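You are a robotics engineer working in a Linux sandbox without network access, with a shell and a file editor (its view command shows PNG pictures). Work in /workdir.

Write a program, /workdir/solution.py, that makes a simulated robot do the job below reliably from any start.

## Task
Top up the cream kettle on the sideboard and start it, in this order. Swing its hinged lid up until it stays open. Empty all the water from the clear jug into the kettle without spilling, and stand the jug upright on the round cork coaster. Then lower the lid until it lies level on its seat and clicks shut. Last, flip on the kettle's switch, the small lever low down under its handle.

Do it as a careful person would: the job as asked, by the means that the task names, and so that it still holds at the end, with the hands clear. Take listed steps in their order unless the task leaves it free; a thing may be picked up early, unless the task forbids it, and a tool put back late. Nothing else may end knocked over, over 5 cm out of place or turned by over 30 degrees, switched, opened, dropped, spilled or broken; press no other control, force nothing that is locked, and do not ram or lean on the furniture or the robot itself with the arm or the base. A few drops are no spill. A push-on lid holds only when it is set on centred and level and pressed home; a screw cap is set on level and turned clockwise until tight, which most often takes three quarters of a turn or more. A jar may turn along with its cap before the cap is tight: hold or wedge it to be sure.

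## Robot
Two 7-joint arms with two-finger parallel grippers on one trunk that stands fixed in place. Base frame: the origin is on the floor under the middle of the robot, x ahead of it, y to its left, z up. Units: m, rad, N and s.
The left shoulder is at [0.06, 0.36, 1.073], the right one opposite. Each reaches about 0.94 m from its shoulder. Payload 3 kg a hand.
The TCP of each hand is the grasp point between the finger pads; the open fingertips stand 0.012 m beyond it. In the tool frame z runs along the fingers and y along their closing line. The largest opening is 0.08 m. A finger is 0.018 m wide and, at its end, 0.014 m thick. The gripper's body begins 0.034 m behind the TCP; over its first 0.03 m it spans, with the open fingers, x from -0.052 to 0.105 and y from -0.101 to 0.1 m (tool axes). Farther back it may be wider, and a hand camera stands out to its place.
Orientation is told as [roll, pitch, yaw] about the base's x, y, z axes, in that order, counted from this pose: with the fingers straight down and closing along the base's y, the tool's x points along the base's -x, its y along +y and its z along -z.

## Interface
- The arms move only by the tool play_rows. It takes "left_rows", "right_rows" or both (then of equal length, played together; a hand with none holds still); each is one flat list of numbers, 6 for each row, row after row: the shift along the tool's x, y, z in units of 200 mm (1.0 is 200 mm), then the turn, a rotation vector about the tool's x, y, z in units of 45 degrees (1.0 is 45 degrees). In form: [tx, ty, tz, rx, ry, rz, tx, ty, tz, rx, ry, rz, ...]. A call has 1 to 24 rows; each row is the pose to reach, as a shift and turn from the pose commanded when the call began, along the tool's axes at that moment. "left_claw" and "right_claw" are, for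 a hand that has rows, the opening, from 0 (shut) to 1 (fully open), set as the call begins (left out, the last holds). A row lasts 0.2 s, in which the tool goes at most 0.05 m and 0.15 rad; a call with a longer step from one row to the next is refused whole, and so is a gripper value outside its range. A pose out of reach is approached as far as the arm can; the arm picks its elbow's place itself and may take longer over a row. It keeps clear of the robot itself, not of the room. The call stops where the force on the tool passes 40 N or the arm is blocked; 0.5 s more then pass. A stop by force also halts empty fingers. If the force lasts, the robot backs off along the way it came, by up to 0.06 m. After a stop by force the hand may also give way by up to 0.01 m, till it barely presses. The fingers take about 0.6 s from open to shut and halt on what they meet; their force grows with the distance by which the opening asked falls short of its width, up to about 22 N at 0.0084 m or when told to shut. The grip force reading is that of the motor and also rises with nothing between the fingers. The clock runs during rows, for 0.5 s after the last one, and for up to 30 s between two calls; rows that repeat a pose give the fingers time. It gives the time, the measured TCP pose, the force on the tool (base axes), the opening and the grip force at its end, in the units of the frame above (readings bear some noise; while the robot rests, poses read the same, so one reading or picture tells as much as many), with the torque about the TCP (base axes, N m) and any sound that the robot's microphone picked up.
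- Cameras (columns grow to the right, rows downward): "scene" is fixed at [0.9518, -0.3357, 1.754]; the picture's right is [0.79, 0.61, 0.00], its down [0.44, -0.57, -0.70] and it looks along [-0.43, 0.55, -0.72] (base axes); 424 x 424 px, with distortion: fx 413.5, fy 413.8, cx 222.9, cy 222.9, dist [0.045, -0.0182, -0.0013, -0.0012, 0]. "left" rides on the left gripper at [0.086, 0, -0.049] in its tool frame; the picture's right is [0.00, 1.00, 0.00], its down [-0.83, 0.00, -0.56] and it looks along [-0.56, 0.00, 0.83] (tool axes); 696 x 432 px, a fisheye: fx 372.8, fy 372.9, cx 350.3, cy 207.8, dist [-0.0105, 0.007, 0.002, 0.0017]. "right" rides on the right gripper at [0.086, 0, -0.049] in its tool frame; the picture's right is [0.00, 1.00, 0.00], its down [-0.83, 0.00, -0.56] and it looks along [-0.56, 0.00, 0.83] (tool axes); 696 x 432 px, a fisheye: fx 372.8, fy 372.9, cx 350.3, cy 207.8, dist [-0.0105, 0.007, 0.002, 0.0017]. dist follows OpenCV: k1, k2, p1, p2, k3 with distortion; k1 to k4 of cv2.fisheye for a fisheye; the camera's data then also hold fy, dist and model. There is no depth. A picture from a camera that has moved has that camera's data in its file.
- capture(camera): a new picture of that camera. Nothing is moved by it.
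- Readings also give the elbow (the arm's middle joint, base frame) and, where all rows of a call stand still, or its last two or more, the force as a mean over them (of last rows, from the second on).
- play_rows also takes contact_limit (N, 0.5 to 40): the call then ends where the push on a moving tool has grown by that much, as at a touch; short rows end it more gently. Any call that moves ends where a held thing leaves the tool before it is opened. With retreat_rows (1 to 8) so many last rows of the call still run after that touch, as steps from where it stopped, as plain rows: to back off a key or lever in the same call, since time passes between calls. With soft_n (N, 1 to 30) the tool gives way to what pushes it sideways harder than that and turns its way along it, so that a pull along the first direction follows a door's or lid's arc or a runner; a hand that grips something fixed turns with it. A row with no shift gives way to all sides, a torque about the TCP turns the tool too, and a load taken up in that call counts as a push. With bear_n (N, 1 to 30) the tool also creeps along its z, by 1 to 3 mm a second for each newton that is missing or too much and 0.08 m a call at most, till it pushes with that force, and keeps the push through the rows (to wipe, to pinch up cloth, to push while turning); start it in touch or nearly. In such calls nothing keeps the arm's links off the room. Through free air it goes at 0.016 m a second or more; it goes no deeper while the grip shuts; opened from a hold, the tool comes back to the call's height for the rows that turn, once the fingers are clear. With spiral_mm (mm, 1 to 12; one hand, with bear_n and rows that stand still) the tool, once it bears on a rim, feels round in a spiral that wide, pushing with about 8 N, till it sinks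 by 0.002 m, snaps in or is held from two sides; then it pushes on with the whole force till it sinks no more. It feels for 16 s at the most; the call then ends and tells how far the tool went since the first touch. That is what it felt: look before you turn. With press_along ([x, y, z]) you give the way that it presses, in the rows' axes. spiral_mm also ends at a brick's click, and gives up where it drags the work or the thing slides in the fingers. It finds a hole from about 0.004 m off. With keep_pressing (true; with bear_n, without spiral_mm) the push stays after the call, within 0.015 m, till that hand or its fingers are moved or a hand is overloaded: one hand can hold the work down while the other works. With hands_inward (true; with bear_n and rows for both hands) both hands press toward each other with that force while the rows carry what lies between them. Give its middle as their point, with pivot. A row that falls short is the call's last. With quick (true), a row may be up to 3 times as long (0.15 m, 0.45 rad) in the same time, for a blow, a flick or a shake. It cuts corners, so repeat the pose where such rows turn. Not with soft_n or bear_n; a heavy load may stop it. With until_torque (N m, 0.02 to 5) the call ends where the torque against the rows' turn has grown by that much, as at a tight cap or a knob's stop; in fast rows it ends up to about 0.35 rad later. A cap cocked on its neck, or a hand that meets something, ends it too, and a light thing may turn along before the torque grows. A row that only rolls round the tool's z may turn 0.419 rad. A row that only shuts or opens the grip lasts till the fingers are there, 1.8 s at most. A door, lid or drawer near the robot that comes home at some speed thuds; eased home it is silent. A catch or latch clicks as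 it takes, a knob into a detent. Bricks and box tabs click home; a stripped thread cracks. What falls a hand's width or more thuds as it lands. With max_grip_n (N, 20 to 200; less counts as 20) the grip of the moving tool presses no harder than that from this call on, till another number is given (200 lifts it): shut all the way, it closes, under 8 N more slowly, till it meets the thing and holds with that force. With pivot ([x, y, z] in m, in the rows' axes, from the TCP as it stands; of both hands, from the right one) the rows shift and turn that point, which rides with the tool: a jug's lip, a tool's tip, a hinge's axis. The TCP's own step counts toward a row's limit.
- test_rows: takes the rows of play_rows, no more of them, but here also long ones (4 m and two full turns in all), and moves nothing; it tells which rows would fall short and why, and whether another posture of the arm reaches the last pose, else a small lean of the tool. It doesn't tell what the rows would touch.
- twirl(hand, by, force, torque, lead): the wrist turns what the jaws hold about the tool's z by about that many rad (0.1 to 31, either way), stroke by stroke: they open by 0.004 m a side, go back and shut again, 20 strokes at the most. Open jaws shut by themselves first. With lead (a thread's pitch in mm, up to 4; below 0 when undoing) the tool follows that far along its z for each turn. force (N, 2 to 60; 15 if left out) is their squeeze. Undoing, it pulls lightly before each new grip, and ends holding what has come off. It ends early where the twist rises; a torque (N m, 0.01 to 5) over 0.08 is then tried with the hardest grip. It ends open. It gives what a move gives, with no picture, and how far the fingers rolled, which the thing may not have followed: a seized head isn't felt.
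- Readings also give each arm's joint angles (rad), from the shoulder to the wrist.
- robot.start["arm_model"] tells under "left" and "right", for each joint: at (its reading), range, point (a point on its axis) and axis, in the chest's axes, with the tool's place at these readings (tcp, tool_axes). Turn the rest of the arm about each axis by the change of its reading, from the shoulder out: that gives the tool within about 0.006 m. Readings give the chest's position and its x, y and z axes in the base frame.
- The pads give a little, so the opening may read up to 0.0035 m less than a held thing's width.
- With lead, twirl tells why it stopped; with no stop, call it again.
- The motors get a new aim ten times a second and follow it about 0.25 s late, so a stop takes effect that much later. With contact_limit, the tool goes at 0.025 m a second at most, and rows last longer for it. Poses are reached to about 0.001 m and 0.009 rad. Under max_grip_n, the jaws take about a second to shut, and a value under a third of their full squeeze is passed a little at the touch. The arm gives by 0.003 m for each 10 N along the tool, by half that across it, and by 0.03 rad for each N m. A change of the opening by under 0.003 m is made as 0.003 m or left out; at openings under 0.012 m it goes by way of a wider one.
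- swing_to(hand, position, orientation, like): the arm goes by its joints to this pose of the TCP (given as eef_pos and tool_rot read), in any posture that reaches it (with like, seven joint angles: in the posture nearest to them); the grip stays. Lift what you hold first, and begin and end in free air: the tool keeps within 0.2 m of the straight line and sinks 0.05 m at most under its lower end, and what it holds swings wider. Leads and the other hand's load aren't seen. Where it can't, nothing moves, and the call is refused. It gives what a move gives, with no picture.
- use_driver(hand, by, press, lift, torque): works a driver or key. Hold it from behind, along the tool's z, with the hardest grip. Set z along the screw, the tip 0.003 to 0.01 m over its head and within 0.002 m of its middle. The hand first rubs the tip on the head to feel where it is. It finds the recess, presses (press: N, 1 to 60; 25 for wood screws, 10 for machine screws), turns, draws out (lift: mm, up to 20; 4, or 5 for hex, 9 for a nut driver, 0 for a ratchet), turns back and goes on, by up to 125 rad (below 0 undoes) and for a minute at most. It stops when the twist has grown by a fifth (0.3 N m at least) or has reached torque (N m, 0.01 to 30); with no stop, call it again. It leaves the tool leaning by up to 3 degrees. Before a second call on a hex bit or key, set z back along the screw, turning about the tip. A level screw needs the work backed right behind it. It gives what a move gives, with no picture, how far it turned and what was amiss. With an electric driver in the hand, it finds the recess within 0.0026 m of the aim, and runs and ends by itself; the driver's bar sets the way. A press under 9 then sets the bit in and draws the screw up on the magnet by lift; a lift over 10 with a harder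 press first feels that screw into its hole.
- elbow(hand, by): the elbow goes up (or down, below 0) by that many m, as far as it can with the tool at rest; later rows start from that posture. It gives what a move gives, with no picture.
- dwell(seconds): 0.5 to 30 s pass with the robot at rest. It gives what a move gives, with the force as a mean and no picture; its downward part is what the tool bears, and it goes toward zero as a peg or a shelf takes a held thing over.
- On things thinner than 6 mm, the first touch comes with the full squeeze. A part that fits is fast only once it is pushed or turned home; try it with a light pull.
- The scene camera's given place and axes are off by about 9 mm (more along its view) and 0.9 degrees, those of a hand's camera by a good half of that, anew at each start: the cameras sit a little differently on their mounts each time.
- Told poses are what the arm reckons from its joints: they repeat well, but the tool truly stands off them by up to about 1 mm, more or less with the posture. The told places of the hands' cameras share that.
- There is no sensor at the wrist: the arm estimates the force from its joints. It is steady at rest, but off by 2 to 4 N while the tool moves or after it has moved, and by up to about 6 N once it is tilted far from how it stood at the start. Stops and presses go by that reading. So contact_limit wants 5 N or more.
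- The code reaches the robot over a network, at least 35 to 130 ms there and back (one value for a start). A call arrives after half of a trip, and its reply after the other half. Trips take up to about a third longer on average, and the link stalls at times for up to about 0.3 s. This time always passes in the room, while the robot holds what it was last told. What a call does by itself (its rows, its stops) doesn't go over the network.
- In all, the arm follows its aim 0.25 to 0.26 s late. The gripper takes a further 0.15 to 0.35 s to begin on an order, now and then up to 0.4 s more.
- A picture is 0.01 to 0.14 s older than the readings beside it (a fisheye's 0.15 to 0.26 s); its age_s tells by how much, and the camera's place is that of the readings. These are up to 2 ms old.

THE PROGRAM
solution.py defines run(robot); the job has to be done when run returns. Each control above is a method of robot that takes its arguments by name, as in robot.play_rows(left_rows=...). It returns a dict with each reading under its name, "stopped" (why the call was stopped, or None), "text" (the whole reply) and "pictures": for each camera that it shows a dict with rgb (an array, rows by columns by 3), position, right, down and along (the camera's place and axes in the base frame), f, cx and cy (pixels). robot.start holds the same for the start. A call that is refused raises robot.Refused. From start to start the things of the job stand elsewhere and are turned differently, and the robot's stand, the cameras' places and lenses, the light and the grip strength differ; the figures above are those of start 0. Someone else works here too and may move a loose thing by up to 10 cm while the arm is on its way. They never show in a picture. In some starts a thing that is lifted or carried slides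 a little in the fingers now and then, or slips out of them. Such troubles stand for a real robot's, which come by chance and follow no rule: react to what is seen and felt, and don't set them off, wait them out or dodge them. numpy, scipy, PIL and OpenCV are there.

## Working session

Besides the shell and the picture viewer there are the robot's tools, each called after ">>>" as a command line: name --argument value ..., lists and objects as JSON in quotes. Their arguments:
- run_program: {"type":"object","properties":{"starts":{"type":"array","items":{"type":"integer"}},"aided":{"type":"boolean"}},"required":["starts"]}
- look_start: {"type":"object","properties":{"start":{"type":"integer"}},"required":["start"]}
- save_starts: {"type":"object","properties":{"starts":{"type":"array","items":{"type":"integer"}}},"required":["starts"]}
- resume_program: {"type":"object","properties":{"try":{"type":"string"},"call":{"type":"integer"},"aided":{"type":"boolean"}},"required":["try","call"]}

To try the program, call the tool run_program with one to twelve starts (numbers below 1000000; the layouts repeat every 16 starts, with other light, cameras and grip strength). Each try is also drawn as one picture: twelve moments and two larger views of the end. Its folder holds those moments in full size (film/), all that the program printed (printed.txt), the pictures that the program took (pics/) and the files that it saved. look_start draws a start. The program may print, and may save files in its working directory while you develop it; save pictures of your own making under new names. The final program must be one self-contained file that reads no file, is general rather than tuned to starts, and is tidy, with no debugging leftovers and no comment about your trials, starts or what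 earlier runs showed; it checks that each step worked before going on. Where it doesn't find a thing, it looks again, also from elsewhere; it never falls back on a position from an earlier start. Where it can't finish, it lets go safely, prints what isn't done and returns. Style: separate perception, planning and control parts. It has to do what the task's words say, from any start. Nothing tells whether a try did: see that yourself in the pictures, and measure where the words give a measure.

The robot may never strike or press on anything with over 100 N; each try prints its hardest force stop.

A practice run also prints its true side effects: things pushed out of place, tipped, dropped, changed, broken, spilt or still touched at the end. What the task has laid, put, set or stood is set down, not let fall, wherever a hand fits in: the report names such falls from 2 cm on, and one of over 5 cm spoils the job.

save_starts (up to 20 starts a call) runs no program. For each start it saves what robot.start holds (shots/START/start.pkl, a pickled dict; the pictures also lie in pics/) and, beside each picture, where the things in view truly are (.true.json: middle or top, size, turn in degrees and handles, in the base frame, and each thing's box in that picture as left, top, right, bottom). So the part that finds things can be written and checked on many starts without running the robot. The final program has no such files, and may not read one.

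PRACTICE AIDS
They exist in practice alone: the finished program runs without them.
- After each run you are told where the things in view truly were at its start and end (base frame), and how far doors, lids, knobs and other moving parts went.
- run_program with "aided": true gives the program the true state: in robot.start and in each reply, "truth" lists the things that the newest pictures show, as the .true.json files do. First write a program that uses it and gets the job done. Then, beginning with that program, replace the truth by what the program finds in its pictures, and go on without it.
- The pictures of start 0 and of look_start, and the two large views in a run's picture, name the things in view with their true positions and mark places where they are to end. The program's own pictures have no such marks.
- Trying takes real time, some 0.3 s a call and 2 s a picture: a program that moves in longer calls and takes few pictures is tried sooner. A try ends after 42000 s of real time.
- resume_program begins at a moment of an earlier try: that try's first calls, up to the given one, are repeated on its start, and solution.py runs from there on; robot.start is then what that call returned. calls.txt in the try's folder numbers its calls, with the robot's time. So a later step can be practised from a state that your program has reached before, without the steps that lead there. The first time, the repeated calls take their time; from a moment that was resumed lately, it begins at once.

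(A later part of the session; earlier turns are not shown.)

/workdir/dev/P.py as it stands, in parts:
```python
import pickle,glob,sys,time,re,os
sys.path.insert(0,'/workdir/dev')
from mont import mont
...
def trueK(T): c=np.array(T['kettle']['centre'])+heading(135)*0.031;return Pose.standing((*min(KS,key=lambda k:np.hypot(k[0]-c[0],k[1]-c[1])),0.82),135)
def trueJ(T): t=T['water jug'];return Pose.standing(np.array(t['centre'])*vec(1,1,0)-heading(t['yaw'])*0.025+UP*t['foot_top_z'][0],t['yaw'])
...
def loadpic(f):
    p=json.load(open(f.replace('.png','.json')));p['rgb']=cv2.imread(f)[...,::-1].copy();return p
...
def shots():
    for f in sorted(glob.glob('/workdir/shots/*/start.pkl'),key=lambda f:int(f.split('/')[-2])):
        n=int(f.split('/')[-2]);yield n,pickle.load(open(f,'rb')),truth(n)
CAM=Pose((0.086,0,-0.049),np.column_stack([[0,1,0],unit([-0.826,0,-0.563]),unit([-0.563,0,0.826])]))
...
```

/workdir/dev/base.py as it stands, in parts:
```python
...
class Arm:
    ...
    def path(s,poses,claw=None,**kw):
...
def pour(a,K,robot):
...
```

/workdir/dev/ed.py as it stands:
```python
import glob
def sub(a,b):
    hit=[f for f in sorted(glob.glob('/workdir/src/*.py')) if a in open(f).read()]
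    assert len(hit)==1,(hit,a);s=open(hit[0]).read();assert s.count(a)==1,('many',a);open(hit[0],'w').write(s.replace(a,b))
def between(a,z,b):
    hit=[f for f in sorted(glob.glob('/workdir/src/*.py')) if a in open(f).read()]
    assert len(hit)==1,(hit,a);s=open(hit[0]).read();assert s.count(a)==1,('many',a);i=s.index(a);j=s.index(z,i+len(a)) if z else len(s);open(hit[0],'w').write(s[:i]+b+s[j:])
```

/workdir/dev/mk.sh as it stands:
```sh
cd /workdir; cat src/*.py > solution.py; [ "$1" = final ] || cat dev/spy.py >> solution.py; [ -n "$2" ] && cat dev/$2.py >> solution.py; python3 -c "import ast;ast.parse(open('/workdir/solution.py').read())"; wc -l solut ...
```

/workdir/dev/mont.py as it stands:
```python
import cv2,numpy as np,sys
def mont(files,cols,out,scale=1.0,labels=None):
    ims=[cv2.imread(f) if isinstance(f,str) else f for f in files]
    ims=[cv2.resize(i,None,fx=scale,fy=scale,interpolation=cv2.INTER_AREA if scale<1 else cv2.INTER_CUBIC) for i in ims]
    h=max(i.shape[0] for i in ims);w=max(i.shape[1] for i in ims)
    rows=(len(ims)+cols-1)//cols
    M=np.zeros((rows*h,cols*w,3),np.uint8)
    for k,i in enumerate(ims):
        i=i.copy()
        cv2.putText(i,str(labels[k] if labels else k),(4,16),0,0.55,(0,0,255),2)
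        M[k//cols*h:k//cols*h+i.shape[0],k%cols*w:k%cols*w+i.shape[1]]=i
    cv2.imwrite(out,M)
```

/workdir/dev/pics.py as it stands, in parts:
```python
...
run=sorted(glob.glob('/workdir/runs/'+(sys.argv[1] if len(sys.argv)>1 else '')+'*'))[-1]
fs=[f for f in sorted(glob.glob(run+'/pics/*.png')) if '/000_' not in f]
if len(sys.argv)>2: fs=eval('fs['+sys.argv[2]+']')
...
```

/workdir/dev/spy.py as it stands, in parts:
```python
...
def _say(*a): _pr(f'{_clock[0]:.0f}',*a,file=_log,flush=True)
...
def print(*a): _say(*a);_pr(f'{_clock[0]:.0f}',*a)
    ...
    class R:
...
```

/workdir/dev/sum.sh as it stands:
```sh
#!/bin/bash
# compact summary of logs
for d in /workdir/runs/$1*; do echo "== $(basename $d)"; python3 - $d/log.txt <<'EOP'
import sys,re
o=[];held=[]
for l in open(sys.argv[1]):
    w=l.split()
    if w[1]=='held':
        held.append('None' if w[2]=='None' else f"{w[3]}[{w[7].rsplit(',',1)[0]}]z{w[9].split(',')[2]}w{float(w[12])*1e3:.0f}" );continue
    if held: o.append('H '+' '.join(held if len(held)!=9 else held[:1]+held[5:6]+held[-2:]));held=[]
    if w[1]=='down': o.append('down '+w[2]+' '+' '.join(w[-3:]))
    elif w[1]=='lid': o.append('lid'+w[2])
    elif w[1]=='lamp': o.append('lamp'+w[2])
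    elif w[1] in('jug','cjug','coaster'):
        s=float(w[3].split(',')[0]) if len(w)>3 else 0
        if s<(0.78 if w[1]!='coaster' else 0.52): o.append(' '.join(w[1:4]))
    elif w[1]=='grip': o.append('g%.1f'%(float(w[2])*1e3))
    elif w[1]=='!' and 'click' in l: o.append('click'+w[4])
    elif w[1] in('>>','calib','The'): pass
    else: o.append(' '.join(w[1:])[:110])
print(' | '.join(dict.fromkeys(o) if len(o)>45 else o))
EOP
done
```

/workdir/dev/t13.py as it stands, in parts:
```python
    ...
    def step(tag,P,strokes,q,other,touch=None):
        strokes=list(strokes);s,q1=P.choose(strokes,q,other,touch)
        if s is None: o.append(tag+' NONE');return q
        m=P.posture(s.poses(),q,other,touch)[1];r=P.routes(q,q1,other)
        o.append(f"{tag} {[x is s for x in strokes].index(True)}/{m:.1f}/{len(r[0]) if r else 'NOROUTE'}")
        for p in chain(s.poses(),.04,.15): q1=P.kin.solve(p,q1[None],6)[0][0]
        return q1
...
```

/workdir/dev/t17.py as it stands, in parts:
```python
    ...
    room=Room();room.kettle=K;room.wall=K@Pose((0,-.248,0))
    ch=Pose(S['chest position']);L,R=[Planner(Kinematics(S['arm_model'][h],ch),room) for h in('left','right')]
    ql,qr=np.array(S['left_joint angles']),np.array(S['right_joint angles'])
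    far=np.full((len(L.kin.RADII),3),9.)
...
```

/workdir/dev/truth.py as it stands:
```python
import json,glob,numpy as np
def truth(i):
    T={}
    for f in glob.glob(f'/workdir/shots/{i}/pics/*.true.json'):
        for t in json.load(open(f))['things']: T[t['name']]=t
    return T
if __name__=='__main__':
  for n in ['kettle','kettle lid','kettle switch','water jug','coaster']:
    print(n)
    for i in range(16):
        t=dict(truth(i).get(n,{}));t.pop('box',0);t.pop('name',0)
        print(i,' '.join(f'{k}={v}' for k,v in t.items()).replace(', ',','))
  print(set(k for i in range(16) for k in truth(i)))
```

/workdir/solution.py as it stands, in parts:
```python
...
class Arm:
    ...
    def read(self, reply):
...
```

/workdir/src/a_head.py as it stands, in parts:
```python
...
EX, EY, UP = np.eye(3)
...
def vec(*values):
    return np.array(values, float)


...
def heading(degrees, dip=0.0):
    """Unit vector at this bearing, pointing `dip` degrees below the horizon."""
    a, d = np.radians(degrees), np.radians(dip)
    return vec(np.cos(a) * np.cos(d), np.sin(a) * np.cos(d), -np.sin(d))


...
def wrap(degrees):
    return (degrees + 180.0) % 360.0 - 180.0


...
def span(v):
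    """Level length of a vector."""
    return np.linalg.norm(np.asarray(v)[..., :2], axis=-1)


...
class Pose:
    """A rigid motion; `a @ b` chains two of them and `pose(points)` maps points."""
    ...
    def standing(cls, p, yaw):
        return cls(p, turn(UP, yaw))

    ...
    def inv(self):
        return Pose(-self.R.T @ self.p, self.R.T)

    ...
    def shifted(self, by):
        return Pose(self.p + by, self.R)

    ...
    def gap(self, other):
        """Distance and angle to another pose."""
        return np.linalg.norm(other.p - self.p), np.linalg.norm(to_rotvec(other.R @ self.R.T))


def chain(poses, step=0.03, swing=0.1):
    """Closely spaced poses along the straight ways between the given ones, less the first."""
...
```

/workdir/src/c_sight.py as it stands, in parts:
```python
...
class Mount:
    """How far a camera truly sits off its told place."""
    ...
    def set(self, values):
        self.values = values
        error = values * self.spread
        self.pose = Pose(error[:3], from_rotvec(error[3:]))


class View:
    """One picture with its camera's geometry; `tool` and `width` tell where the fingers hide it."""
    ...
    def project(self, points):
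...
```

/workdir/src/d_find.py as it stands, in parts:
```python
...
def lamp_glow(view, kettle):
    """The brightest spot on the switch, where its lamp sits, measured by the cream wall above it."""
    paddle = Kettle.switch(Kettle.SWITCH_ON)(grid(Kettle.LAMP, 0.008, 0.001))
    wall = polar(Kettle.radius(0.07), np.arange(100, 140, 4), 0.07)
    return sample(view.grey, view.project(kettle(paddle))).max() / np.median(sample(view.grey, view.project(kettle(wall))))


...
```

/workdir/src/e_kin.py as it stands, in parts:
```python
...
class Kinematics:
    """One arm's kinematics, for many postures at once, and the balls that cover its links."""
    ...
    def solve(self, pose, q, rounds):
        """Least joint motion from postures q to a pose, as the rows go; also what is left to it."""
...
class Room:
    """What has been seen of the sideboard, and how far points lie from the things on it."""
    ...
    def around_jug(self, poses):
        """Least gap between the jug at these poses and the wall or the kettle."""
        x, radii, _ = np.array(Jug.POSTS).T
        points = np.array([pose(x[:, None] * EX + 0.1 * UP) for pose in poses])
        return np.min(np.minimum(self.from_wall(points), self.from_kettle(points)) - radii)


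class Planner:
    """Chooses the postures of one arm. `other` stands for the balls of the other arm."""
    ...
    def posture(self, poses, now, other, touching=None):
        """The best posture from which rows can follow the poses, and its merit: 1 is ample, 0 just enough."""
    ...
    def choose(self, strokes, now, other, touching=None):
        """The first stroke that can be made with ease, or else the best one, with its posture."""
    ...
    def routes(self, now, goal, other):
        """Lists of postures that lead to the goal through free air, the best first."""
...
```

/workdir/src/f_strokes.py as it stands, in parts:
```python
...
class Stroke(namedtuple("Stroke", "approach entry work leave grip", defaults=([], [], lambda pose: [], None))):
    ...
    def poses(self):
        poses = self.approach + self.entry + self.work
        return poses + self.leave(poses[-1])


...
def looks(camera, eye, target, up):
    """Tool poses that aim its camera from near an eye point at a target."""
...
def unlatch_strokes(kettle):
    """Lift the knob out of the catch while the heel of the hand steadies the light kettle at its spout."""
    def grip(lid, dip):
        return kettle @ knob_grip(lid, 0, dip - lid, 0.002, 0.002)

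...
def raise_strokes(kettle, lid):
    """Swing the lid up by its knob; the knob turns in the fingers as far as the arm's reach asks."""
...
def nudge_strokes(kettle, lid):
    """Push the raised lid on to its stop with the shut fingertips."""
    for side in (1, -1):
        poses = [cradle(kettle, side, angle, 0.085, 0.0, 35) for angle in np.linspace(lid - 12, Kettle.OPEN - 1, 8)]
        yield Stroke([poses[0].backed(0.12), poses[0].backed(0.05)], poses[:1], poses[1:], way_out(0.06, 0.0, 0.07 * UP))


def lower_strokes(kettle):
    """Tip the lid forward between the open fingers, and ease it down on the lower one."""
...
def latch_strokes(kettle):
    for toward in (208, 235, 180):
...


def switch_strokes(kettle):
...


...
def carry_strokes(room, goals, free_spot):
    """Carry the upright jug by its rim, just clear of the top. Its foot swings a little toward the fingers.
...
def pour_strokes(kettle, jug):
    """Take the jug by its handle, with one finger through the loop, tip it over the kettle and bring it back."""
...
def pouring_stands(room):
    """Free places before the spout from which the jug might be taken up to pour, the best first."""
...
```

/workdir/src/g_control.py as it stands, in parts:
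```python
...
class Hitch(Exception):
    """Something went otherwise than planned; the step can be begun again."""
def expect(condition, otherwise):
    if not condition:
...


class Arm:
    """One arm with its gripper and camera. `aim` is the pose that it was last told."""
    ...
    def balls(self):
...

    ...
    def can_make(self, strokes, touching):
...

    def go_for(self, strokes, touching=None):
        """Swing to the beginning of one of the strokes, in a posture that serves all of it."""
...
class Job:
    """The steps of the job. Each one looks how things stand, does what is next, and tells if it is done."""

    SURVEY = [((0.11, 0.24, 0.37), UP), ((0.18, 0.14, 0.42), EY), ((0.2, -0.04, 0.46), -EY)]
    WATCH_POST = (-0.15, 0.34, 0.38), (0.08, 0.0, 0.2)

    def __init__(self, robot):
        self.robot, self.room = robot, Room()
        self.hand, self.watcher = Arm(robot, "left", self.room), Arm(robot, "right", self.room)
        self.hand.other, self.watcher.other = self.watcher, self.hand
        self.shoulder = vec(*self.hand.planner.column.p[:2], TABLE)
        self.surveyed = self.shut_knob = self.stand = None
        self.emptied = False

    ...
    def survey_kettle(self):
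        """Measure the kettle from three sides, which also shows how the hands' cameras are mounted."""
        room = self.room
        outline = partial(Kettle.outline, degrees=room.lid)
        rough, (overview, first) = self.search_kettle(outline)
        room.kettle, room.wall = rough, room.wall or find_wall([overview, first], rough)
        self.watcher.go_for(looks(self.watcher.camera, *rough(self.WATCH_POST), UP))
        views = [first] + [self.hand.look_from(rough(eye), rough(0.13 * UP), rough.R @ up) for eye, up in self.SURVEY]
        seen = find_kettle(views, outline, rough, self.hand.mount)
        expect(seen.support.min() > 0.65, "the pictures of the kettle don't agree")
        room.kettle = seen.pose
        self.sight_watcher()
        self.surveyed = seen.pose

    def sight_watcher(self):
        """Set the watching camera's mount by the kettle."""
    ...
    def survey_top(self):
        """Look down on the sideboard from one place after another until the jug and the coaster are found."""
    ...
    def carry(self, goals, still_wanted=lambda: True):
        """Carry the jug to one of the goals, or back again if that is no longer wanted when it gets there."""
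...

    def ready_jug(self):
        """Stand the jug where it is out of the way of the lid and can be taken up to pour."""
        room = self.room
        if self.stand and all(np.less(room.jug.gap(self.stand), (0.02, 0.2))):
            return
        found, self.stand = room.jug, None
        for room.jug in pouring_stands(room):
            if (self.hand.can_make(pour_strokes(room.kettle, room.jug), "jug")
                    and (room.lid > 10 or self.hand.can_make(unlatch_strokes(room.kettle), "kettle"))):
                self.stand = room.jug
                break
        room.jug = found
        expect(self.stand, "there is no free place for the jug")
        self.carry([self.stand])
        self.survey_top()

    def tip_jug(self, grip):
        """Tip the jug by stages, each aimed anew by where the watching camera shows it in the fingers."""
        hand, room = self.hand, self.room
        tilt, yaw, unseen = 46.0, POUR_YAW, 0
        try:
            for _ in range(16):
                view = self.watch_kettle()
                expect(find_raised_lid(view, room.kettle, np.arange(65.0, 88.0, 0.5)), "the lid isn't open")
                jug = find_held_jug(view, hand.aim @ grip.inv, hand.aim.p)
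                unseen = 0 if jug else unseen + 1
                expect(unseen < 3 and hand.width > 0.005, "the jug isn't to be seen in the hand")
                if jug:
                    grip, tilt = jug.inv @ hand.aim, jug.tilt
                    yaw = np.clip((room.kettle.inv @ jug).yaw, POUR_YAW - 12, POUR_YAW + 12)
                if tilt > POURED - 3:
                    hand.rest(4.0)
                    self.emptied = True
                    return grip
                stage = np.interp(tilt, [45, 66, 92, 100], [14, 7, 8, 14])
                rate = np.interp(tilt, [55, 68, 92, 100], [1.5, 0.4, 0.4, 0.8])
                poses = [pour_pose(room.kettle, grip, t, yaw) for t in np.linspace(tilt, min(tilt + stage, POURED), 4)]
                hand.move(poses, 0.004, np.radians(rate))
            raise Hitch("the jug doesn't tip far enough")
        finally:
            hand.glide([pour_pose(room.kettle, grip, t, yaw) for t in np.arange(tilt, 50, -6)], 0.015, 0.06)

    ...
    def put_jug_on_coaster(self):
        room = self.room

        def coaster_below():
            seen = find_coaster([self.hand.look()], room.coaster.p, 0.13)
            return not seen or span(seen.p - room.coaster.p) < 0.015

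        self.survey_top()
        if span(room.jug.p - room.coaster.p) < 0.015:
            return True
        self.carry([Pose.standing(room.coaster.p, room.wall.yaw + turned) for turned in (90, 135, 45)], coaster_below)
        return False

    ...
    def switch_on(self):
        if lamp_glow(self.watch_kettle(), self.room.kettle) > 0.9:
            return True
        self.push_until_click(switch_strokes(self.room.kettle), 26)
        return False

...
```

```bash
cd /workdir/dev && cat > /tmp/e.py <<'EOF'
import sys;sys.path.insert(0,'/workdir/dev')
from ed import *
sub('''    WATCH_POST = (-0.15, 0.34, 0.38), (0.08, 0.0, 0.2)
''','''    CLOSE_WATCH = (-0.15, 0.34, 0.38), (0.08, 0.0, 0.2)
    FAR_WATCH = (-0.3, 0.4, 0.4), (0.0, 0.0, 0.12)
''')
sub("rough(self.WATCH_POST)","rough(self.watch_post)")
sub("        self.surveyed = self.shut_knob =","        self.watch_post = self.CLOSE_WATCH\n        self.surveyed = self.shut_knob =")
sub('''        if lamp_glow(''','''        if self.watch_post is self.CLOSE_WATCH:
            self.watcher.go_for(looks(self.watcher.camera, *self.room.kettle(self.FAR_WATCH), UP))
            self.watch_post = self.FAR_WATCH
            self.sight_watcher()
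        if lamp_glow(''')
EOF
python3 /tmp/e.py; sh mk.sh; grep -m1 ' jug ' ../runs/030*/log.txt
cat > t18.py <<'EOF'
from P import *
rs=np.random.RandomState(int(sys.argv[1]));SH=[x for x in shots() if x[0]<16]
for it in range(int(sys.argv[2])):
    n,S,T=SH[it%16];t0=time.time();K=trueK(T);room=Room();room.kettle=K;room.wall=K@Pose((0,-.248,0))
    while True:
        J=trueJ(T);C=Pose(np.array(T['coaster']['centre'])+UP*.003);d=heading(rs.uniform(0,360))*rs.uniform(.05,.1)
        if rs.rand()<.5: J=Pose.standing(J.p+d,J.yaw+rs.uniform(-30,30))
        else: C=C.shifted(d)
        j,c=K.inv(J.p),K.inv(C.p)
        if room.around_jug([J])>.01 and span(j-c)>.115 and max(j[1],c[1])<.15 and c[1]>-.175 and span(c)>.17 and max(j[0],c[0])<.53: break
    room.jug,room.coaster=J,C
    ch=Pose(S['chest position']);L,R=[Planner(Kinematics(S['arm_model'][h],ch),room) for h in('left','right')]
    ql,qr=np.array(S['left_joint angles']),np.array(S['right_joint angles']);o=[]
    def step(tag,P,strokes,q,other,touch=None):
        strokes=list(strokes);s,q1=P.choose(strokes,q,other,touch)
        if s is None: o.append(tag+f' NONE({len(strokes)})');return q
        m=P.posture(s.poses(),q,other,touch)[1];r=P.routes(q,q1,other)
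        if m<.3 or not r: o.append(f"{tag} {[x is s for x in strokes].index(True)}/{m:.1f}/{len(r[0]) if r else 'NOROUTE'}")
        for p in chain(s.poses(),.04,.15): q1=P.kin.solve(p,q1[None],6)[0][0]
        return q1
    B=lambda P,q:P.kin.balls(q[None])[0]
    top=lambda q:step('top',L,looks(CAM,*room.wall([(.41,.36,.54),(.41,.28,.2)]),-K.R[:,1]),q,O)
    ql=step('l1',L,looks(CAM,K(vec(.19,.11,.46)),K(.14*UP),UP),ql,B(R,qr))
    qr=step('park',R,looks(CAM,*K(Job.CLOSE_WATCH),UP),qr,B(L,ql));O=B(R,qr);ql=top(ql)
    st=None
    for room.jug in pouring_stands(room):
        if L.choose(pour_strokes(K,room.jug),ql,O,'jug')[0] and L.choose(unlatch_strokes(K),ql,O,'kettle')[0]: st=room.jug;break
    room.jug=J
    if st is None: print(n,j[:2],c[:2],'NO STAND');continue
    ql=top(step('stage',L,carry_strokes(room,[st],st.p),ql,O,'jug'));room.jug=st
    ql=step('pry',L,unlatch_strokes(K),ql,O,'kettle');ql=step('up',L,raise_strokes(K,2.8),ql,O,'kettle');room.lid=75
    ql=step('nudge',L,nudge_strokes(K,75),ql,O,'kettle')
    ql=top(step('pour',L,pour_strokes(K,st),ql,O,'jug'));G=[Pose.standing(C.p,135+a) for a in (90,135,45)]
    ql=step('coast',L,carry_strokes(room,G,st.p),ql,O,'jug');room.jug=G[0];ql=top(ql)
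    ql=step('low',L,lower_strokes(K),ql,O,'kettle');room.lid=3
    ql=step('latch',L,latch_strokes(K),ql,O,'kettle')
    qr=step('park2',R,looks(CAM,*K(Job.FAR_WATCH),UP),qr,B(L,ql));O=B(R,qr)
    ql=step('sw',L,switch_strokes(K),ql,O,'kettle')
    s=K.inv(st.p)[:2]
    if o or span(s-vec(.26,-.06))>.01: print(n,j[:2].round(2),round(wrap(J.yaw-135)),c[:2].round(2),'st',s.round(2),' '.join(o),round(time.time()-t0),flush=True)
EOF
export OMP_NUM_THREADS=1; (timeout 560 python3 t18.py 1 80 > /tmp/o1 & timeout 560 python3 t18.py 2 80 > /tmp/o2; wait); cat /tmp/o1 /tmp/o2
```

```text
1478 solution.py
../runs/030_start19/log.txt:38 jug 281,92,-0/83 0.99,0.34
../runs/030_start21/log.txt:35 jug 325,98,0/-137 0.99,0.36
../runs/030_start23/log.txt:36 jug 231,95,0/-152 0.93,0.31
../runs/030_start24/log.txt:35 jug 311,39,0/-132 0.99,0.33
../runs/030_start26/log.txt:36 jug 289,-139,-1/134 0.99,0.35
../runs/030_start27/log.txt:36 jug 243,60,1/91 0.89,0.49
../runs/030_start29/log.txt:34 jug 232,108,1/-152 1.00,0.37
../runs/030_start30/log.txt:34 jug 360,40,0/50 0.97,0.33
../runs/030_start31/log.txt:37 jug 230,8,0/-95 0.92,0.38
0 [ 0.27 -0.13] 102 [0.34 0.02] st [ 0.26 -0.09]  4
14 [0.36 0.04] 50 [ 0.52 -0.17] st [ 0.26 -0.06] coast NONE(64) 7
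9 [0.25 0.08] -77 [ 0.28 -0.1 ] st [ 0.14 -0.12]  6
0 [ 0.27 -0.13] 102 [ 0.34 -0.04] st [ 0.23 -0.09]  4
9 [0.25 0.08] -77 [ 0.3  -0.12] st [ 0.17 -0.09] pry 0/0.1/2 6
9 [0.25 0.08] -77 [ 0.38 -0.09] st [ 0.26 -0.03]  4
2 [ 0.27 -0.13] -142 [0.25 0.06] st [ 0.26 -0.09] stage NONE(32) 4
2 [ 0.18 -0.16] -151 [0.2  0.14] st [ 0.26 -0.06] stage 15/0.2/1 4
14 [0.36 0.04] 50 [ 0.34 -0.14] st [ 0.26 -0.03]  7
```

```bash
cd /workdir/dev && cat > /tmp/e.py <<'EOF'
import sys;sys.path.insert(0,'/workdir/dev')
from ed import *
between('''    def ready_jug(self):''','''    def tip_jug''','''    def serves_as_stand(self, stand):
        """Whether the jug can be brought there, leaves the way to the lid free, and can be taken up to pour."""
        hand, room = self.hand, self.room
        found, room.jug = room.jug, stand
        usable = (hand.can_make(pour_strokes(room.kettle, stand), "jug")
                  and (room.lid > 10 or hand.can_make(unlatch_strokes(room.kettle), "kettle")))
        room.jug = found
        return usable and hand.can_make(carry_strokes(room, [stand], stand.p), "jug")

    def ready_jug(self):
        """Stand the jug before the spout, with its handle to the hand."""
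        if self.stand and all(np.less(self.room.jug.gap(self.stand), (0.025, 0.25))):
            return
        self.stand = next(filter(self.serves_as_stand, pouring_stands(self.room)), None)
        expect(self.stand, "there is no free place for the jug")
        self.carry([self.stand])
        self.survey_top()

''')
sub("for turned in (90, 135, 45)], coaster_below)","for turned in (90, 135, 45, 175, 5)], coaster_below)")
EOF
python3 /tmp/e.py; cat > fault.py <<'EOF'

_F=set()
def _once(k):
    if k in _F: return False
    _F.add(k);_say('FAULT',k);return True
_st=Job.survey_top
def _survey_top(s):
    _st(s);K=s.room.kettle
    if _once('jug0'): s.room.jug=s.room.jug.shifted(K.R@vec(.05,-.05,0))
    elif s.emptied and _once('coaster'): s.room.coaster=s.room.coaster.shifted(K.R@vec(-.05,-.04,0))
Job.survey_top=_survey_top
_mv=Arm.move
def _move(s,poses,step=0.03,swing=0.1,**k):
    if swing==0.08 and _once('drop'):
        _mv(s,poses[:2],step,swing);s.grip(0.016);s.grip(0.0);raise Hitch('dropped')
    _mv(s,poses,step,swing,**k)
Arm.move=_move
_ps=Job.empty_jug
def _ej(s):
    if _once('jug1'): s.room.jug=s.room.jug.shifted(s.room.kettle.R@vec(.0,.05,0));s.stand=s.room.jug
    return _ps(s)
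Job.empty_jug=_ej
EOF
sh mk.sh dev fault
```

```text
1502 solution.py
```

>>> run_program --starts '[3,13]' --aided true

```text
start 3: the program ran to its end; ended at 566 s after 345 calls; force stops 0; side effects: none; picture: runs/031_start3/film.png
truly, at the start (base frame, m): kettle lid middle [0.827, 0.176, 1.035], turned to -0.0 degrees (shut 0.0, open 82.0); water jug middle [0.542, 0.298, 0.925], turned -142.0 degrees; kettle middle [0.846, 0.155, 0.934], turned -45.0 degrees; coaster middle [0.512, 0.513, 0.823], turned 107.0 degrees; kettle switch middle [0.795, 0.07, 0.858], turned to 0.0 degrees (shut 0.0, open 14.0)
truly, at the end (base frame, m): kettle lid middle [0.826, 0.173, 1.035], turned to -0.0 degrees (shut 0.0, open 82.0); water jug middle [0.494, 0.498, 0.931], turned -135.0 degrees; kettle middle [0.846, 0.153, 0.934], turned -44.0 degrees; kettle switch middle [0.796, 0.068, 0.849], turned to 14.0 degrees (shut 0.0, open 14.0)
truly, parts that move: kettle lid turns from 0 (shut) to 82 (open) degrees: -0 at the start, -0 to 81.8 on the way, -0 at the end; kettle switch turns from 0 (shut) to 14 (open) degrees: 0 at the start, 0 to 14 on the way, 14 at the end; top sideboard drawer slides from 0 (shut) to 318 (open) mm: 0 at the start, 0 to 0 on the way, 0 at the end; right sideboard door turns from 0 (shut) to 108 (open) degrees: 0 at the start, 0 to 0 on the way, 0 at the end
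49 Hitch: the jug isn't where it was
89 Hitch: dropped
202 Hitch: the jug isn't where it was
566 The kettle is topped up, shut and switched on.

start 13: the program ran to its end; ended at 557 s after 341 calls; force stops 0; side effects: none; picture: runs/031_start13/film.png
truly, at the start (base frame, m): kettle lid middle [0.862, 0.14, 1.035], turned to -0.0 degrees (shut 0.0, open 82.0); water jug middle [0.642, 0.223, 0.925], turned -16.0 degrees; kettle middle [0.881, 0.12, 0.934], turned -45.0 degrees; coaster middle [0.485, 0.42, 0.823], turned 171.0 degrees; kettle switch middle [0.83, 0.035, 0.858], turned to 0.0 degrees (shut 0.0, open 14.0)
truly, at the end (base frame, m): kettle lid middle [0.863, 0.142, 1.035], turned to -0.0 degrees (shut 0.0, open 82.0); water jug middle [0.469, 0.407, 0.931], turned -132.0 degrees; kettle middle [0.882, 0.122, 0.934], turned -45.0 degrees; coaster middle [0.485, 0.42, 0.823], turned 171.0 degrees; kettle switch middle [0.831, 0.038, 0.849], turned to 14.0 degrees (shut 0.0, open 14.0)
truly, parts that move: kettle lid turns from 0 (shut) to 82 (open) degrees: -0 at the start, -0 to 81.9 on the way, -0 at the end; kettle switch turns from 0 (shut) to 14 (open) degrees: 0 at the start, 0 to 14 on the way, 14 at the end; top sideboard drawer slides from 0 (shut) to 318 (open) mm: 0 at the start, 0 to 0 on the way, 0 at the end; right sideboard door turns from 0 (shut) to 108 (open) degrees: 0 at the start, 0 to 0 on the way, 0 at the end
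46 Hitch: the jug isn't where it was
89 Hitch: dropped
193 Hitch: the arm can't get there
557 The kettle is topped up, shut and switched on.
```

```bash
bash /workdir/dev/sum.sh 031
```

```text
== 031_start13
FAULT jug0 | lid-0.0 | cjug None 0.19,0.14 | Hitch: the jug isn't where it was | lid-0.0 | g4.6 | FAULT drop | g4.6 | down -2.5 -2.5 32:-8 29:-13 | Hitch: dropped | lid-0.0 | g5.3 | down 12.5 11:11 8:12 4:5 | g22.8 | lid2.8 | g22.8 | lid81.0 | FAULT jug1 | lid81.0 | Hitch: the arm can't get there | lid81.0 | g5.3 | down 12.1 8:11 4:10 1:3 | g16.1 | H 43[41,-25]z126w15 87[26,-2]z126w15 104[23,-0]z124w15 113[19,-7]z124w15 | down 14.3 -1:1 -4:1 -8:-9 | ! left hand out of reach, approa:row 1 (row 1: the arm can't take that pose from this posture; short by 0.0 m  | FAULT coaster | g5.3 | down 9.9 7:10 3:5 -0:1 | g5.0 | down 9.9 14:10 10:5 7:-0 | coaster 460,68,6/-135 0.50,0.25 | lid81.0 | lid3.0 | click-6.1 | lid-0.0 | lamp0.34 | click5.0 | lamp2.15 | cpu 40
== 031_start3
FAULT jug0 | lid-0.2 | cjug None 0.18,0.13 | Hitch: the jug isn't where it was | lid-0.2 | g5.1 | FAULT drop | g0.0 | down -0.3 84 down -0.3 | Hitch: dropped | lid-0.2 | g5.2 | down 11.5 8:10 4:8 1:2 | g22.8 | lid3.0 | g22.9 | watch -2,1,0/1 0.97 | lid81.5 | FAULT jug1 | lid81.5 | cjug None 0.23,0.16 | Hitch: the jug isn't where it was | lid81.5 | g5.1 | down 12.3 8:12 4:10 1:3 | g16.2 | H 39[37,-38]z129w15 84[25,2]z129w14 99[25,1]z127w14 112[21,4]z127w15 | down 6.8 4:-7 0:-9 -3:-17 | ! left hand out of reach, approa:row 1 (row 1: the arm can't take that pose from this posture; short by 0.0 m  | FAULT coaster | cjug 255,-37,-0/6 0.75 | g3.5 | down 8.5 7:8 3:2 -0:-2 | g5.1 | coaster None 0.38,0.31 | down 9.2 17:8 14:5 10:-2 | coaster None 0.47,0.26 | lid81.5 | lid2.8 | click-9.3 | lid-0.0 | lamp0.27 |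 click-0.1 | lamp1.99 | cpu 42
```

```bash
cd /workdir; sh dev/mk.sh final; awk 'length>120{print FNR": "$0}' solution.py; python3 - <<'EOF'
import re,collections,ast
s=open('solution.py').read();c=collections.Counter(re.findall(r'[A-Za-z_]\w*',s))
names=set()
for n in ast.walk(ast.parse(s)):
    if isinstance(n,(ast.FunctionDef,ast.ClassDef)): names.add(n.name)
    if isinstance(n,ast.Name) and isinstance(n.ctx,ast.Store): names.add(n.id)
    if isinstance(n,ast.Attribute) and isinstance(n.ctx,ast.Store): names.add(n.attr)
    if isinstance(n,ast.alias): names.add(n.asname or n.name)
print([n for n in names if c[n]<2])
EOF
sed -n '/^class Job/,$p' solution.py
```

```text
1427 solution.py
487:                   (patch(view.brown, 0.095, 75 * s, 95 * s, 0.13) - patch(view.brown, 0.07, 30 * s, 60 * s, 0.13)) / 0.2,
488:                   (patch(view.brown, 0.08, 90 * s, 150 * s, 0.21) - patch(view.brown, 0.04, 90 * s, 170 * s, 0.22)) / 0.3]
547:     return best_fit([fit([view], Jug.outline, upright(guess, 0.005, 5, 0.003), (14, 8, 4, 3)) for guess in guesses], 0.6)
582:     return sample(view.grey, view.project(kettle(paddle))).max() / np.median(sample(view.grey, view.project(kettle(wall))))
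626:     HAND_BALLS = ([[0.05, 0, -0.09, 0.025], [0.095, 0, -0.065, 0.028], [0, 0.032, -0.01, 0.022], [0, -0.032, -0.01, 0.022]]
627:                   + [[0, y, z, r] for y in (-0.075, -0.038, 0, 0.038, 0.075) for z, r in ((-0.06, 0.027), (-0.085, 0.031))])
880:         yield Stroke([poses[0].backed(0.12), poses[0].backed(0.05)], poses[:1], poses[1:], way_out(0.06, 0.0, 0.07 * UP))
887:         tip = [under(a, np.interp(a, [50, 60, 77], [0.09, 0.082, 0.075]), LID_STRADDLE) for a in np.linspace(77, 50, 13)]
1147:                         pose = best_fit([fit([close], outline, upright(p, 0.02, 3, 0.01), (12, 6, 3)) for p in poses], 0.6)
1362:         self.carry([Pose.standing(room.coaster.p, room.wall.yaw + turned) for turned in (90, 135, 45, 175, 5)], coaster_below)
['__matmul__', '__call__']
class Job:
    """The steps of the job. Each one looks how things stand, does what is next, and tells if it is done."""

    SURVEY = [((0.11, 0.24, 0.37), UP), ((0.18, 0.14, 0.42), EY), ((0.2, -0.04, 0.46), -EY)]
    CLOSE_WATCH = (-0.15, 0.34, 0.38), (0.08, 0.0, 0.2)
    FAR_WATCH = (-0.3, 0.4, 0.4), (0.0, 0.0, 0.12)

    def __init__(self, robot):
        self.robot, self.room = robot, Room()
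        self.hand, self.watcher = Arm(robot, "left", self.room), Arm(robot, "right", self.room)
        self.hand.other, self.watcher.other = self.watcher, self.hand
        self.shoulder = vec(*self.hand.planner.column.p[:2], TABLE)
        self.watch_post = self.CLOSE_WATCH
        self.surveyed = self.shut_knob = self.stand = None
        self.emptied = False

    # ---- Looking

    def scene_view(self):
        return View(self.robot.capture(camera="scene")["pictures"]["scene"], Mount(0.007, 0.012))

    def overviews(self):
        """Wide pictures, each with the middle of the ground that it covers."""
        yield self.scene_view(), self.shoulder + 0.5 * EX
        for degrees in (0, -30, 35, 70):
            middle = self.shoulder + 0.65 * heading(degrees)
            with suppress(Hitch):
                yield self.hand.look_from(self.shoulder + 0.42 * heading(degrees) + 0.6 * UP, middle + 0.1 * UP), middle

    def search_kettle(self, outline):
        """The kettle's rough pose, and the close picture that bears it out."""
        for view, middle in self.overviews():
            for guess in spot_kettle(view, middle, 0.55):
                if 0.4 < span(guess.p - self.shoulder) < 1.0:
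                    with suppress(Hitch):
                        eye = guess.p + 0.22 * unit(self.shoulder - guess.p) + 0.46 * UP
                        close = self.hand.look_from(eye, guess.p + 0.14 * UP)
                        poses = spot_kettle(close, guess.p, 0.15)[:1]
                        poses += [Pose(pose.p, (self.room.kettle or guess).R) for pose in poses]
                        pose = best_fit([fit([close], outline, upright(p, 0.02, 3, 0.01), (12, 6, 3)) for p in poses], 0.6)
                        if pose:
                            return Pose.standing(vec(*pose.p[:2], TABLE), pose.yaw), [view, close]
        raise Hitch("the kettle isn't to be seen")

    def survey_kettle(self):
        """Measure the kettle from three sides, which also shows how the hands' cameras are mounted."""
        room = self.room
        outline = partial(Kettle.outline, degrees=room.lid)
        rough, (overview, first) = self.search_kettle(outline)
        room.kettle, room.wall = rough, room.wall or find_wall([overview, first], rough)
        self.watcher.go_for(looks(self.watcher.camera, *rough(self.watch_post), UP))
        views = [first] + [self.hand.look_from(rough(eye), rough(0.13 * UP), rough.R @ up) for eye, up in self.SURVEY]
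        seen = find_kettle(views, outline, rough, self.hand.mount)
        expect(seen.support.min() > 0.65, "the pictures of the kettle don't agree")
        room.kettle = seen.pose
        self.sight_watcher()
        self.surveyed = seen.pose

    def sight_watcher(self):
        """Set the watching camera's mount by the kettle."""
        view = self.watcher.look()
        seen = fit([view], Kettle.body_outline, upright(self.room.kettle), (20, 10, 5, 3), [view.mount])
        if seen.support[0] < 0.55:
            self.surveyed = None
            raise Hitch("the watching camera doesn't show the kettle in its place")
        if self.shut_knob is None:
            self.shut_knob = knob_patch(view, self.room.kettle, 0.0)

    def watch_kettle(self, tolerance=np.inf):
        """A picture by the watching camera; the kettle's pose is brought up to date by it."""
        view = self.watcher.look()
        seen = fit([view], Kettle.body_outline, upright(self.room.kettle, 0.004, 3), (8, 4, 3))
        if seen.support[0] < 0.45 or span(seen.pose.p - self.surveyed.p) > 0.008:
            self.surveyed = None
            raise Hitch("the kettle isn't where it was")
        distance, angle = seen.pose.gap(self.room.kettle)
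        self.room.kettle = seen.pose
        expect(distance + 0.03 * angle < tolerance, "the kettle has shifted")
        return view

    def lid_angle(self):
        angle = find_lid(self.watch_kettle(), self.room.kettle, self.shut_knob)
        if angle is None:
            self.surveyed = None
            raise Hitch("the lid isn't to be seen")
        self.room.lid = angle
        return angle

    def note_jug(self, pose):
        raised = self.room.coaster and span(pose.p - self.room.coaster.p) < 0.08
        self.room.jug = Pose.standing(vec(*pose.p[:2], TABLE + Coaster.HEIGHT * bool(raised)), pose.yaw)

    def survey_top(self):
        """Look down on the sideboard from one place after another until the jug and the coaster are found."""
        room = self.room
        kettle_x, shoulder_x = room.wall.inv([room.kettle.p, self.shoulder])[:, 0]
        places = [kettle_x + np.copysign(offset, shoulder_x - kettle_x) for offset in (0.27, 0.41, 0.55, 0.34, 0.2)]
        views, jug = [], None
        for y, x in product((0.36, 0.26), places):
            with suppress(Hitch):
                views.append(self.hand.look_from(*room.wall([(x, y, 0.54), (x, y - 0.08, 0.2)]), -room.wall.R[:, 1]))
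                if not room.jug:
                    room.wall = fit(views, Wall.outline, upright(room.wall, 0.03, 5), (30, 12, 4)).pose
                if len(views) > 1:
                    middle = room.wall(vec(room.wall.inv(views[-2].pose.p)[0] / 2 + x / 2, 0.24, Coaster.HEIGHT / 2))
                    jug, coaster = find_jug(views[-2:], middle, 0.24) or jug, find_coaster(views[-2:], middle, 0.27)
                    covered = jug and room.coaster and span(jug.p - room.coaster.p) < 0.03
                    if jug and (coaster or covered):
                        room.coaster = coaster or room.coaster
                        return self.note_jug(jug)
        raise Hitch("the coaster isn't to be seen" if jug else "the jug isn't to be seen standing")

    def sight_jug(self):
        """Look at the jug from close by; gives the small motion from where it was thought to be."""
        thought = self.room.jug
        seen = confirm_jug(self.hand.look(), thought)
        expect(seen, "the jug isn't where it was")
        self.note_jug(seen)
        distance, angle = self.room.jug.gap(thought)
        expect(distance < 0.015 and angle < 0.2, "the jug has shifted")
        return self.room.jug @ thought.inv

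    # ---- The jug

    def take_up(self, stroke, least, most):
        """Close in on the jug, shut the fingers on a part of it that is so wide, and give the lifted pose."""
        hand, shift = self.hand, self.sight_jug()
        hand.move([shift @ stroke.entry[0]], 0.015)
        hand.move([shift @ stroke.entry[1]], 0.005, contact_limit=7)
        hand.grip(0.0)
        expect(least < hand.width < most, "the fingers missed the jug")
        return shift @ stroke.work[0]

    def set_down(self, height, relief):
        """Sink step by step until the top takes so many N off the hand, as it should by this height."""
        hand = self.hand
        hand.rest()
        carried = hand.load
        while hand.width > 0.002 and carried - hand.load < relief and hand.aim.p[2] > height - 0.01:
            if not hand.glide([hand.aim.shifted(-0.0035 * UP)], 0.002):
                break

    def carry(self, goals, still_wanted=lambda: True):
        """Carry the jug to one of the goals, or back again if that is no longer wanted when it gets there."""
        hand, room = self.hand, self.room
        with hand.making(carry_strokes(room, goals, self.stand.p), "jug", PINCH_WIDTH) as stroke:
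            lifted = self.take_up(stroke, 0.002, 0.009)
            try:
                hand.move([lifted], 0.005)
                hand.move(stroke.work[1:], 0.015, 0.08)
                expect(hand.width > 0.002, "the jug has left the fingers")
                if not still_wanted():
                    hand.move(stroke.work[-2::-1], 0.015, 0.08)
            finally:
                self.set_down(TABLE + stroke.grip.p[2], 7)
                self.note_jug(hand.aim @ stroke.grip.inv)

    def serves_as_stand(self, stand):
        """Whether the jug can be brought there, leaves the way to the lid free, and can be taken up to pour."""
        hand, room = self.hand, self.room
        found, room.jug = room.jug, stand
        usable = (hand.can_make(pour_strokes(room.kettle, stand), "jug")
                  and (room.lid > 10 or hand.can_make(unlatch_strokes(room.kettle), "kettle")))
        room.jug = found
        return usable and hand.can_make(carry_strokes(room, [stand], stand.p), "jug")

    def ready_jug(self):
        """Stand the jug before the spout, with its handle to the hand."""
        if self.stand and all(np.less(self.room.jug.gap(self.stand), (0.025, 0.25))):
            return
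        self.stand = next(filter(self.serves_as_stand, pouring_stands(self.room)), None)
        expect(self.stand, "there is no free place for the jug")
        self.carry([self.stand])
        self.survey_top()

    def tip_jug(self, grip):
        """Tip the jug by stages, each aimed anew by where the watching camera shows it in the fingers."""
        hand, room = self.hand, self.room
        tilt, yaw, unseen = 46.0, POUR_YAW, 0
        try:
            for _ in range(16):
                view = self.watch_kettle()
                expect(find_raised_lid(view, room.kettle, np.arange(65.0, 88.0, 0.5)), "the lid isn't open")
                jug = find_held_jug(view, hand.aim @ grip.inv, hand.aim.p)
                unseen = 0 if jug else unseen + 1
                expect(unseen < 3 and hand.width > 0.005, "the jug isn't to be seen in the hand")
                if jug:
                    grip, tilt = jug.inv @ hand.aim, jug.tilt
                    yaw = np.clip((room.kettle.inv @ jug).yaw, POUR_YAW - 12, POUR_YAW + 12)
                if tilt > POURED - 3:
                    hand.rest(4.0)
                    self.emptied = True
                    return grip
                stage = np.interp(tilt, [45, 66, 92, 100], [14, 7, 8, 14])
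                rate = np.interp(tilt, [55, 68, 92, 100], [1.5, 0.4, 0.4, 0.8])
                poses = [pour_pose(room.kettle, grip, t, yaw) for t in np.linspace(tilt, min(tilt + stage, POURED), 4)]
                hand.move(poses, 0.004, np.radians(rate))
            raise Hitch("the jug doesn't tip far enough")
        finally:
            hand.glide([pour_pose(room.kettle, grip, t, yaw) for t in np.arange(tilt, 50, -6)], 0.015, 0.06)

    # ---- The steps

    def open_lid(self):
        hand, room = self.hand, self.room
        angle = self.lid_angle()
        if angle > Kettle.WIDE:
            return True
        if angle > 45:
            with hand.making(nudge_strokes(room.kettle, angle), "kettle", 0.0) as stroke:
                self.watch_kettle(0.004)
                hand.move(stroke.entry + stroke.work, 0.008)
            return False
        self.ready_jug()
        strokes = unlatch_strokes(room.kettle) if angle < Kettle.AJAR / 2 else raise_strokes(room.kettle, angle)
        with hand.making(strokes, "kettle", PINCH_WIDTH) as stroke:
            self.watch_kettle(0.002)
            hand.move(stroke.entry, 0.008)
            hand.grip(0.0)
            expect(abs(hand.width - Kettle.KNOB_WIDTH) < 0.005, "the fingers missed the knob")
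            hand.follow(stroke.work)
        return False

    def empty_jug(self):
        hand, room = self.hand, self.room
        if self.emptied or not self.open_lid():
            return self.emptied
        self.ready_jug()
        with hand.making(pour_strokes(room.kettle, room.jug), "jug", LOOP_WIDTH) as stroke:
            lifted, grip = self.take_up(stroke, 0.011, 0.023), stroke.grip
            way_back = [lifted]
            try:
                hand.move([lifted], 0.008)
                hand.move(stroke.work[1:2], 0.015)
                expect(hand.width > 0.005, "the jug has left the fingers")
                way_back.insert(0, stroke.work[1])
                hand.move(stroke.work[2:4], 0.01, 0.05)
                grip = self.tip_jug(hanging_grip(46))
            finally:
                if hand.width > 0.005:
                    hand.glide(way_back, 0.015, 0.06)
                self.set_down(TABLE + grip.p[2], 16)
        return True

    def put_jug_on_coaster(self):
        room = self.room

        def coaster_below():
            seen = find_coaster([self.hand.look()], room.coaster.p, 0.13)
            return not seen or span(seen.p - room.coaster.p) < 0.015

        self.survey_top()
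        if span(room.jug.p - room.coaster.p) < 0.015:
            return True
        self.carry([Pose.standing(room.coaster.p, room.wall.yaw + turned) for turned in (90, 135, 45, 175, 5)], coaster_below)
        return False

    def push_until_click(self, strokes, most):
        hand = self.hand
        with hand.making(strokes, "kettle", 0.0) as stroke:
            self.watch_kettle(0.004)
            hand.move(stroke.entry, 0.008)
            free = hand.load
            for pose in stroke.work:
                hand.move([pose], 0.001)
                if hand.clicked or free - hand.load > most:
                    break

    def shut_lid(self):
        hand = self.hand
        angle = self.lid_angle()
        if angle > 15:
            with hand.making(lower_strokes(self.room.kettle), "kettle", LID_STRADDLE) as stroke:
                self.watch_kettle(0.004)
                hand.move(stroke.entry, 0.01)
                hand.grip(LID_CRADLE)
                hand.move(stroke.work, 0.01)
        elif angle > Kettle.AJAR / 2:
            self.push_until_click(latch_strokes(self.room.kettle), 32)
        return angle <= Kettle.AJAR / 2

    def switch_on(self):
        if self.watch_post is self.CLOSE_WATCH:
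            self.watcher.go_for(looks(self.watcher.camera, *self.room.kettle(self.FAR_WATCH), UP))
            self.watch_post = self.FAR_WATCH
            self.sight_watcher()
        if lamp_glow(self.watch_kettle(), self.room.kettle) > 0.9:
            return True
        self.push_until_click(switch_strokes(self.room.kettle), 26)
        return False

    def complete(self, step, rounds=8):
        """Repeat a step until it is done; after a hitch, look at everything afresh."""
        fresh = self.room.jug is not None
        for _ in range(rounds):
            try:
                if not self.surveyed:
                    self.survey_kettle()
                if not fresh:
                    self.survey_top()
                    fresh = True
                if step():
                    return True
            except (Hitch, self.robot.Refused) as hitch:
                print("Hitch:", hitch)
                fresh = False
        return False

    def run(self):
        steps = {"open the lid": self.open_lid, "empty the jug into the kettle": self.empty_jug,
                 "stand the jug on the coaster": self.put_jug_on_coaster, "shut the lid": self.shut_lid,
                 "switch the kettle on": self.switch_on}
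        left = list(dropwhile(lambda name: self.complete(steps[name]), steps))
        with suppress(Hitch):
            self.hand.go_for([Stroke([self.hand.home])])
        print("Not done: " + ", ".join(left) + "." if left else "The kettle is topped up, shut and switched on.")


def run(robot):
    Job(robot).run()
```

```bash
cd /workdir/dev; cat > t19.py <<'EOF'
from P import *
rows=[]
for d in sorted(glob.glob('/workdir/runs/030*'))[:9]:
    caps=[float(l.split()[1]) for l in open(d+'/calls.txt') if 'capture' in l]
    fs=[f for f in sorted(glob.glob(d+'/pics/*.png')) if '/000_' not in f]
    K=Pose.standing([float(x) for x in [l for l in open(d+'/log.txt') if 'calib' in l][-1].split()[2].split(',')],135)
    for l in open(d+'/log.txt'):
        w=l.split()
        if w[1]=='held' and 94<int(w[3])<113:
            f=fs[np.argmin(np.abs(np.array(caps)-float(w[0])))];p=loadpic(f);v=View(p,Mount(0,0));c=v.project(K(vec(.07,0,.26)))
            im=cv2.resize(cv2.getRectSubPix(cv2.imread(f),(150,100),tuple(np.round(c))),None,fx=2.2,fy=2.2,interpolation=cv2.INTER_CUBIC)
            cv2.putText(im,d[-2:]+': '+w[3],(3,18),0,.6,(0,0,255),2);rows.append((int(w[3]),im))
rows=[r[1] for r in sorted(rows,key=lambda r:r[0])][:20];rows+=[rows[0]*0]*(20-len(rows))
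cv2.imwrite('a.png',np.vstack([np.hstack(rows[i:i+4]) for i in range(0,20,4)]))
EOF
python3 t19.py
```

```text
(no output)
```

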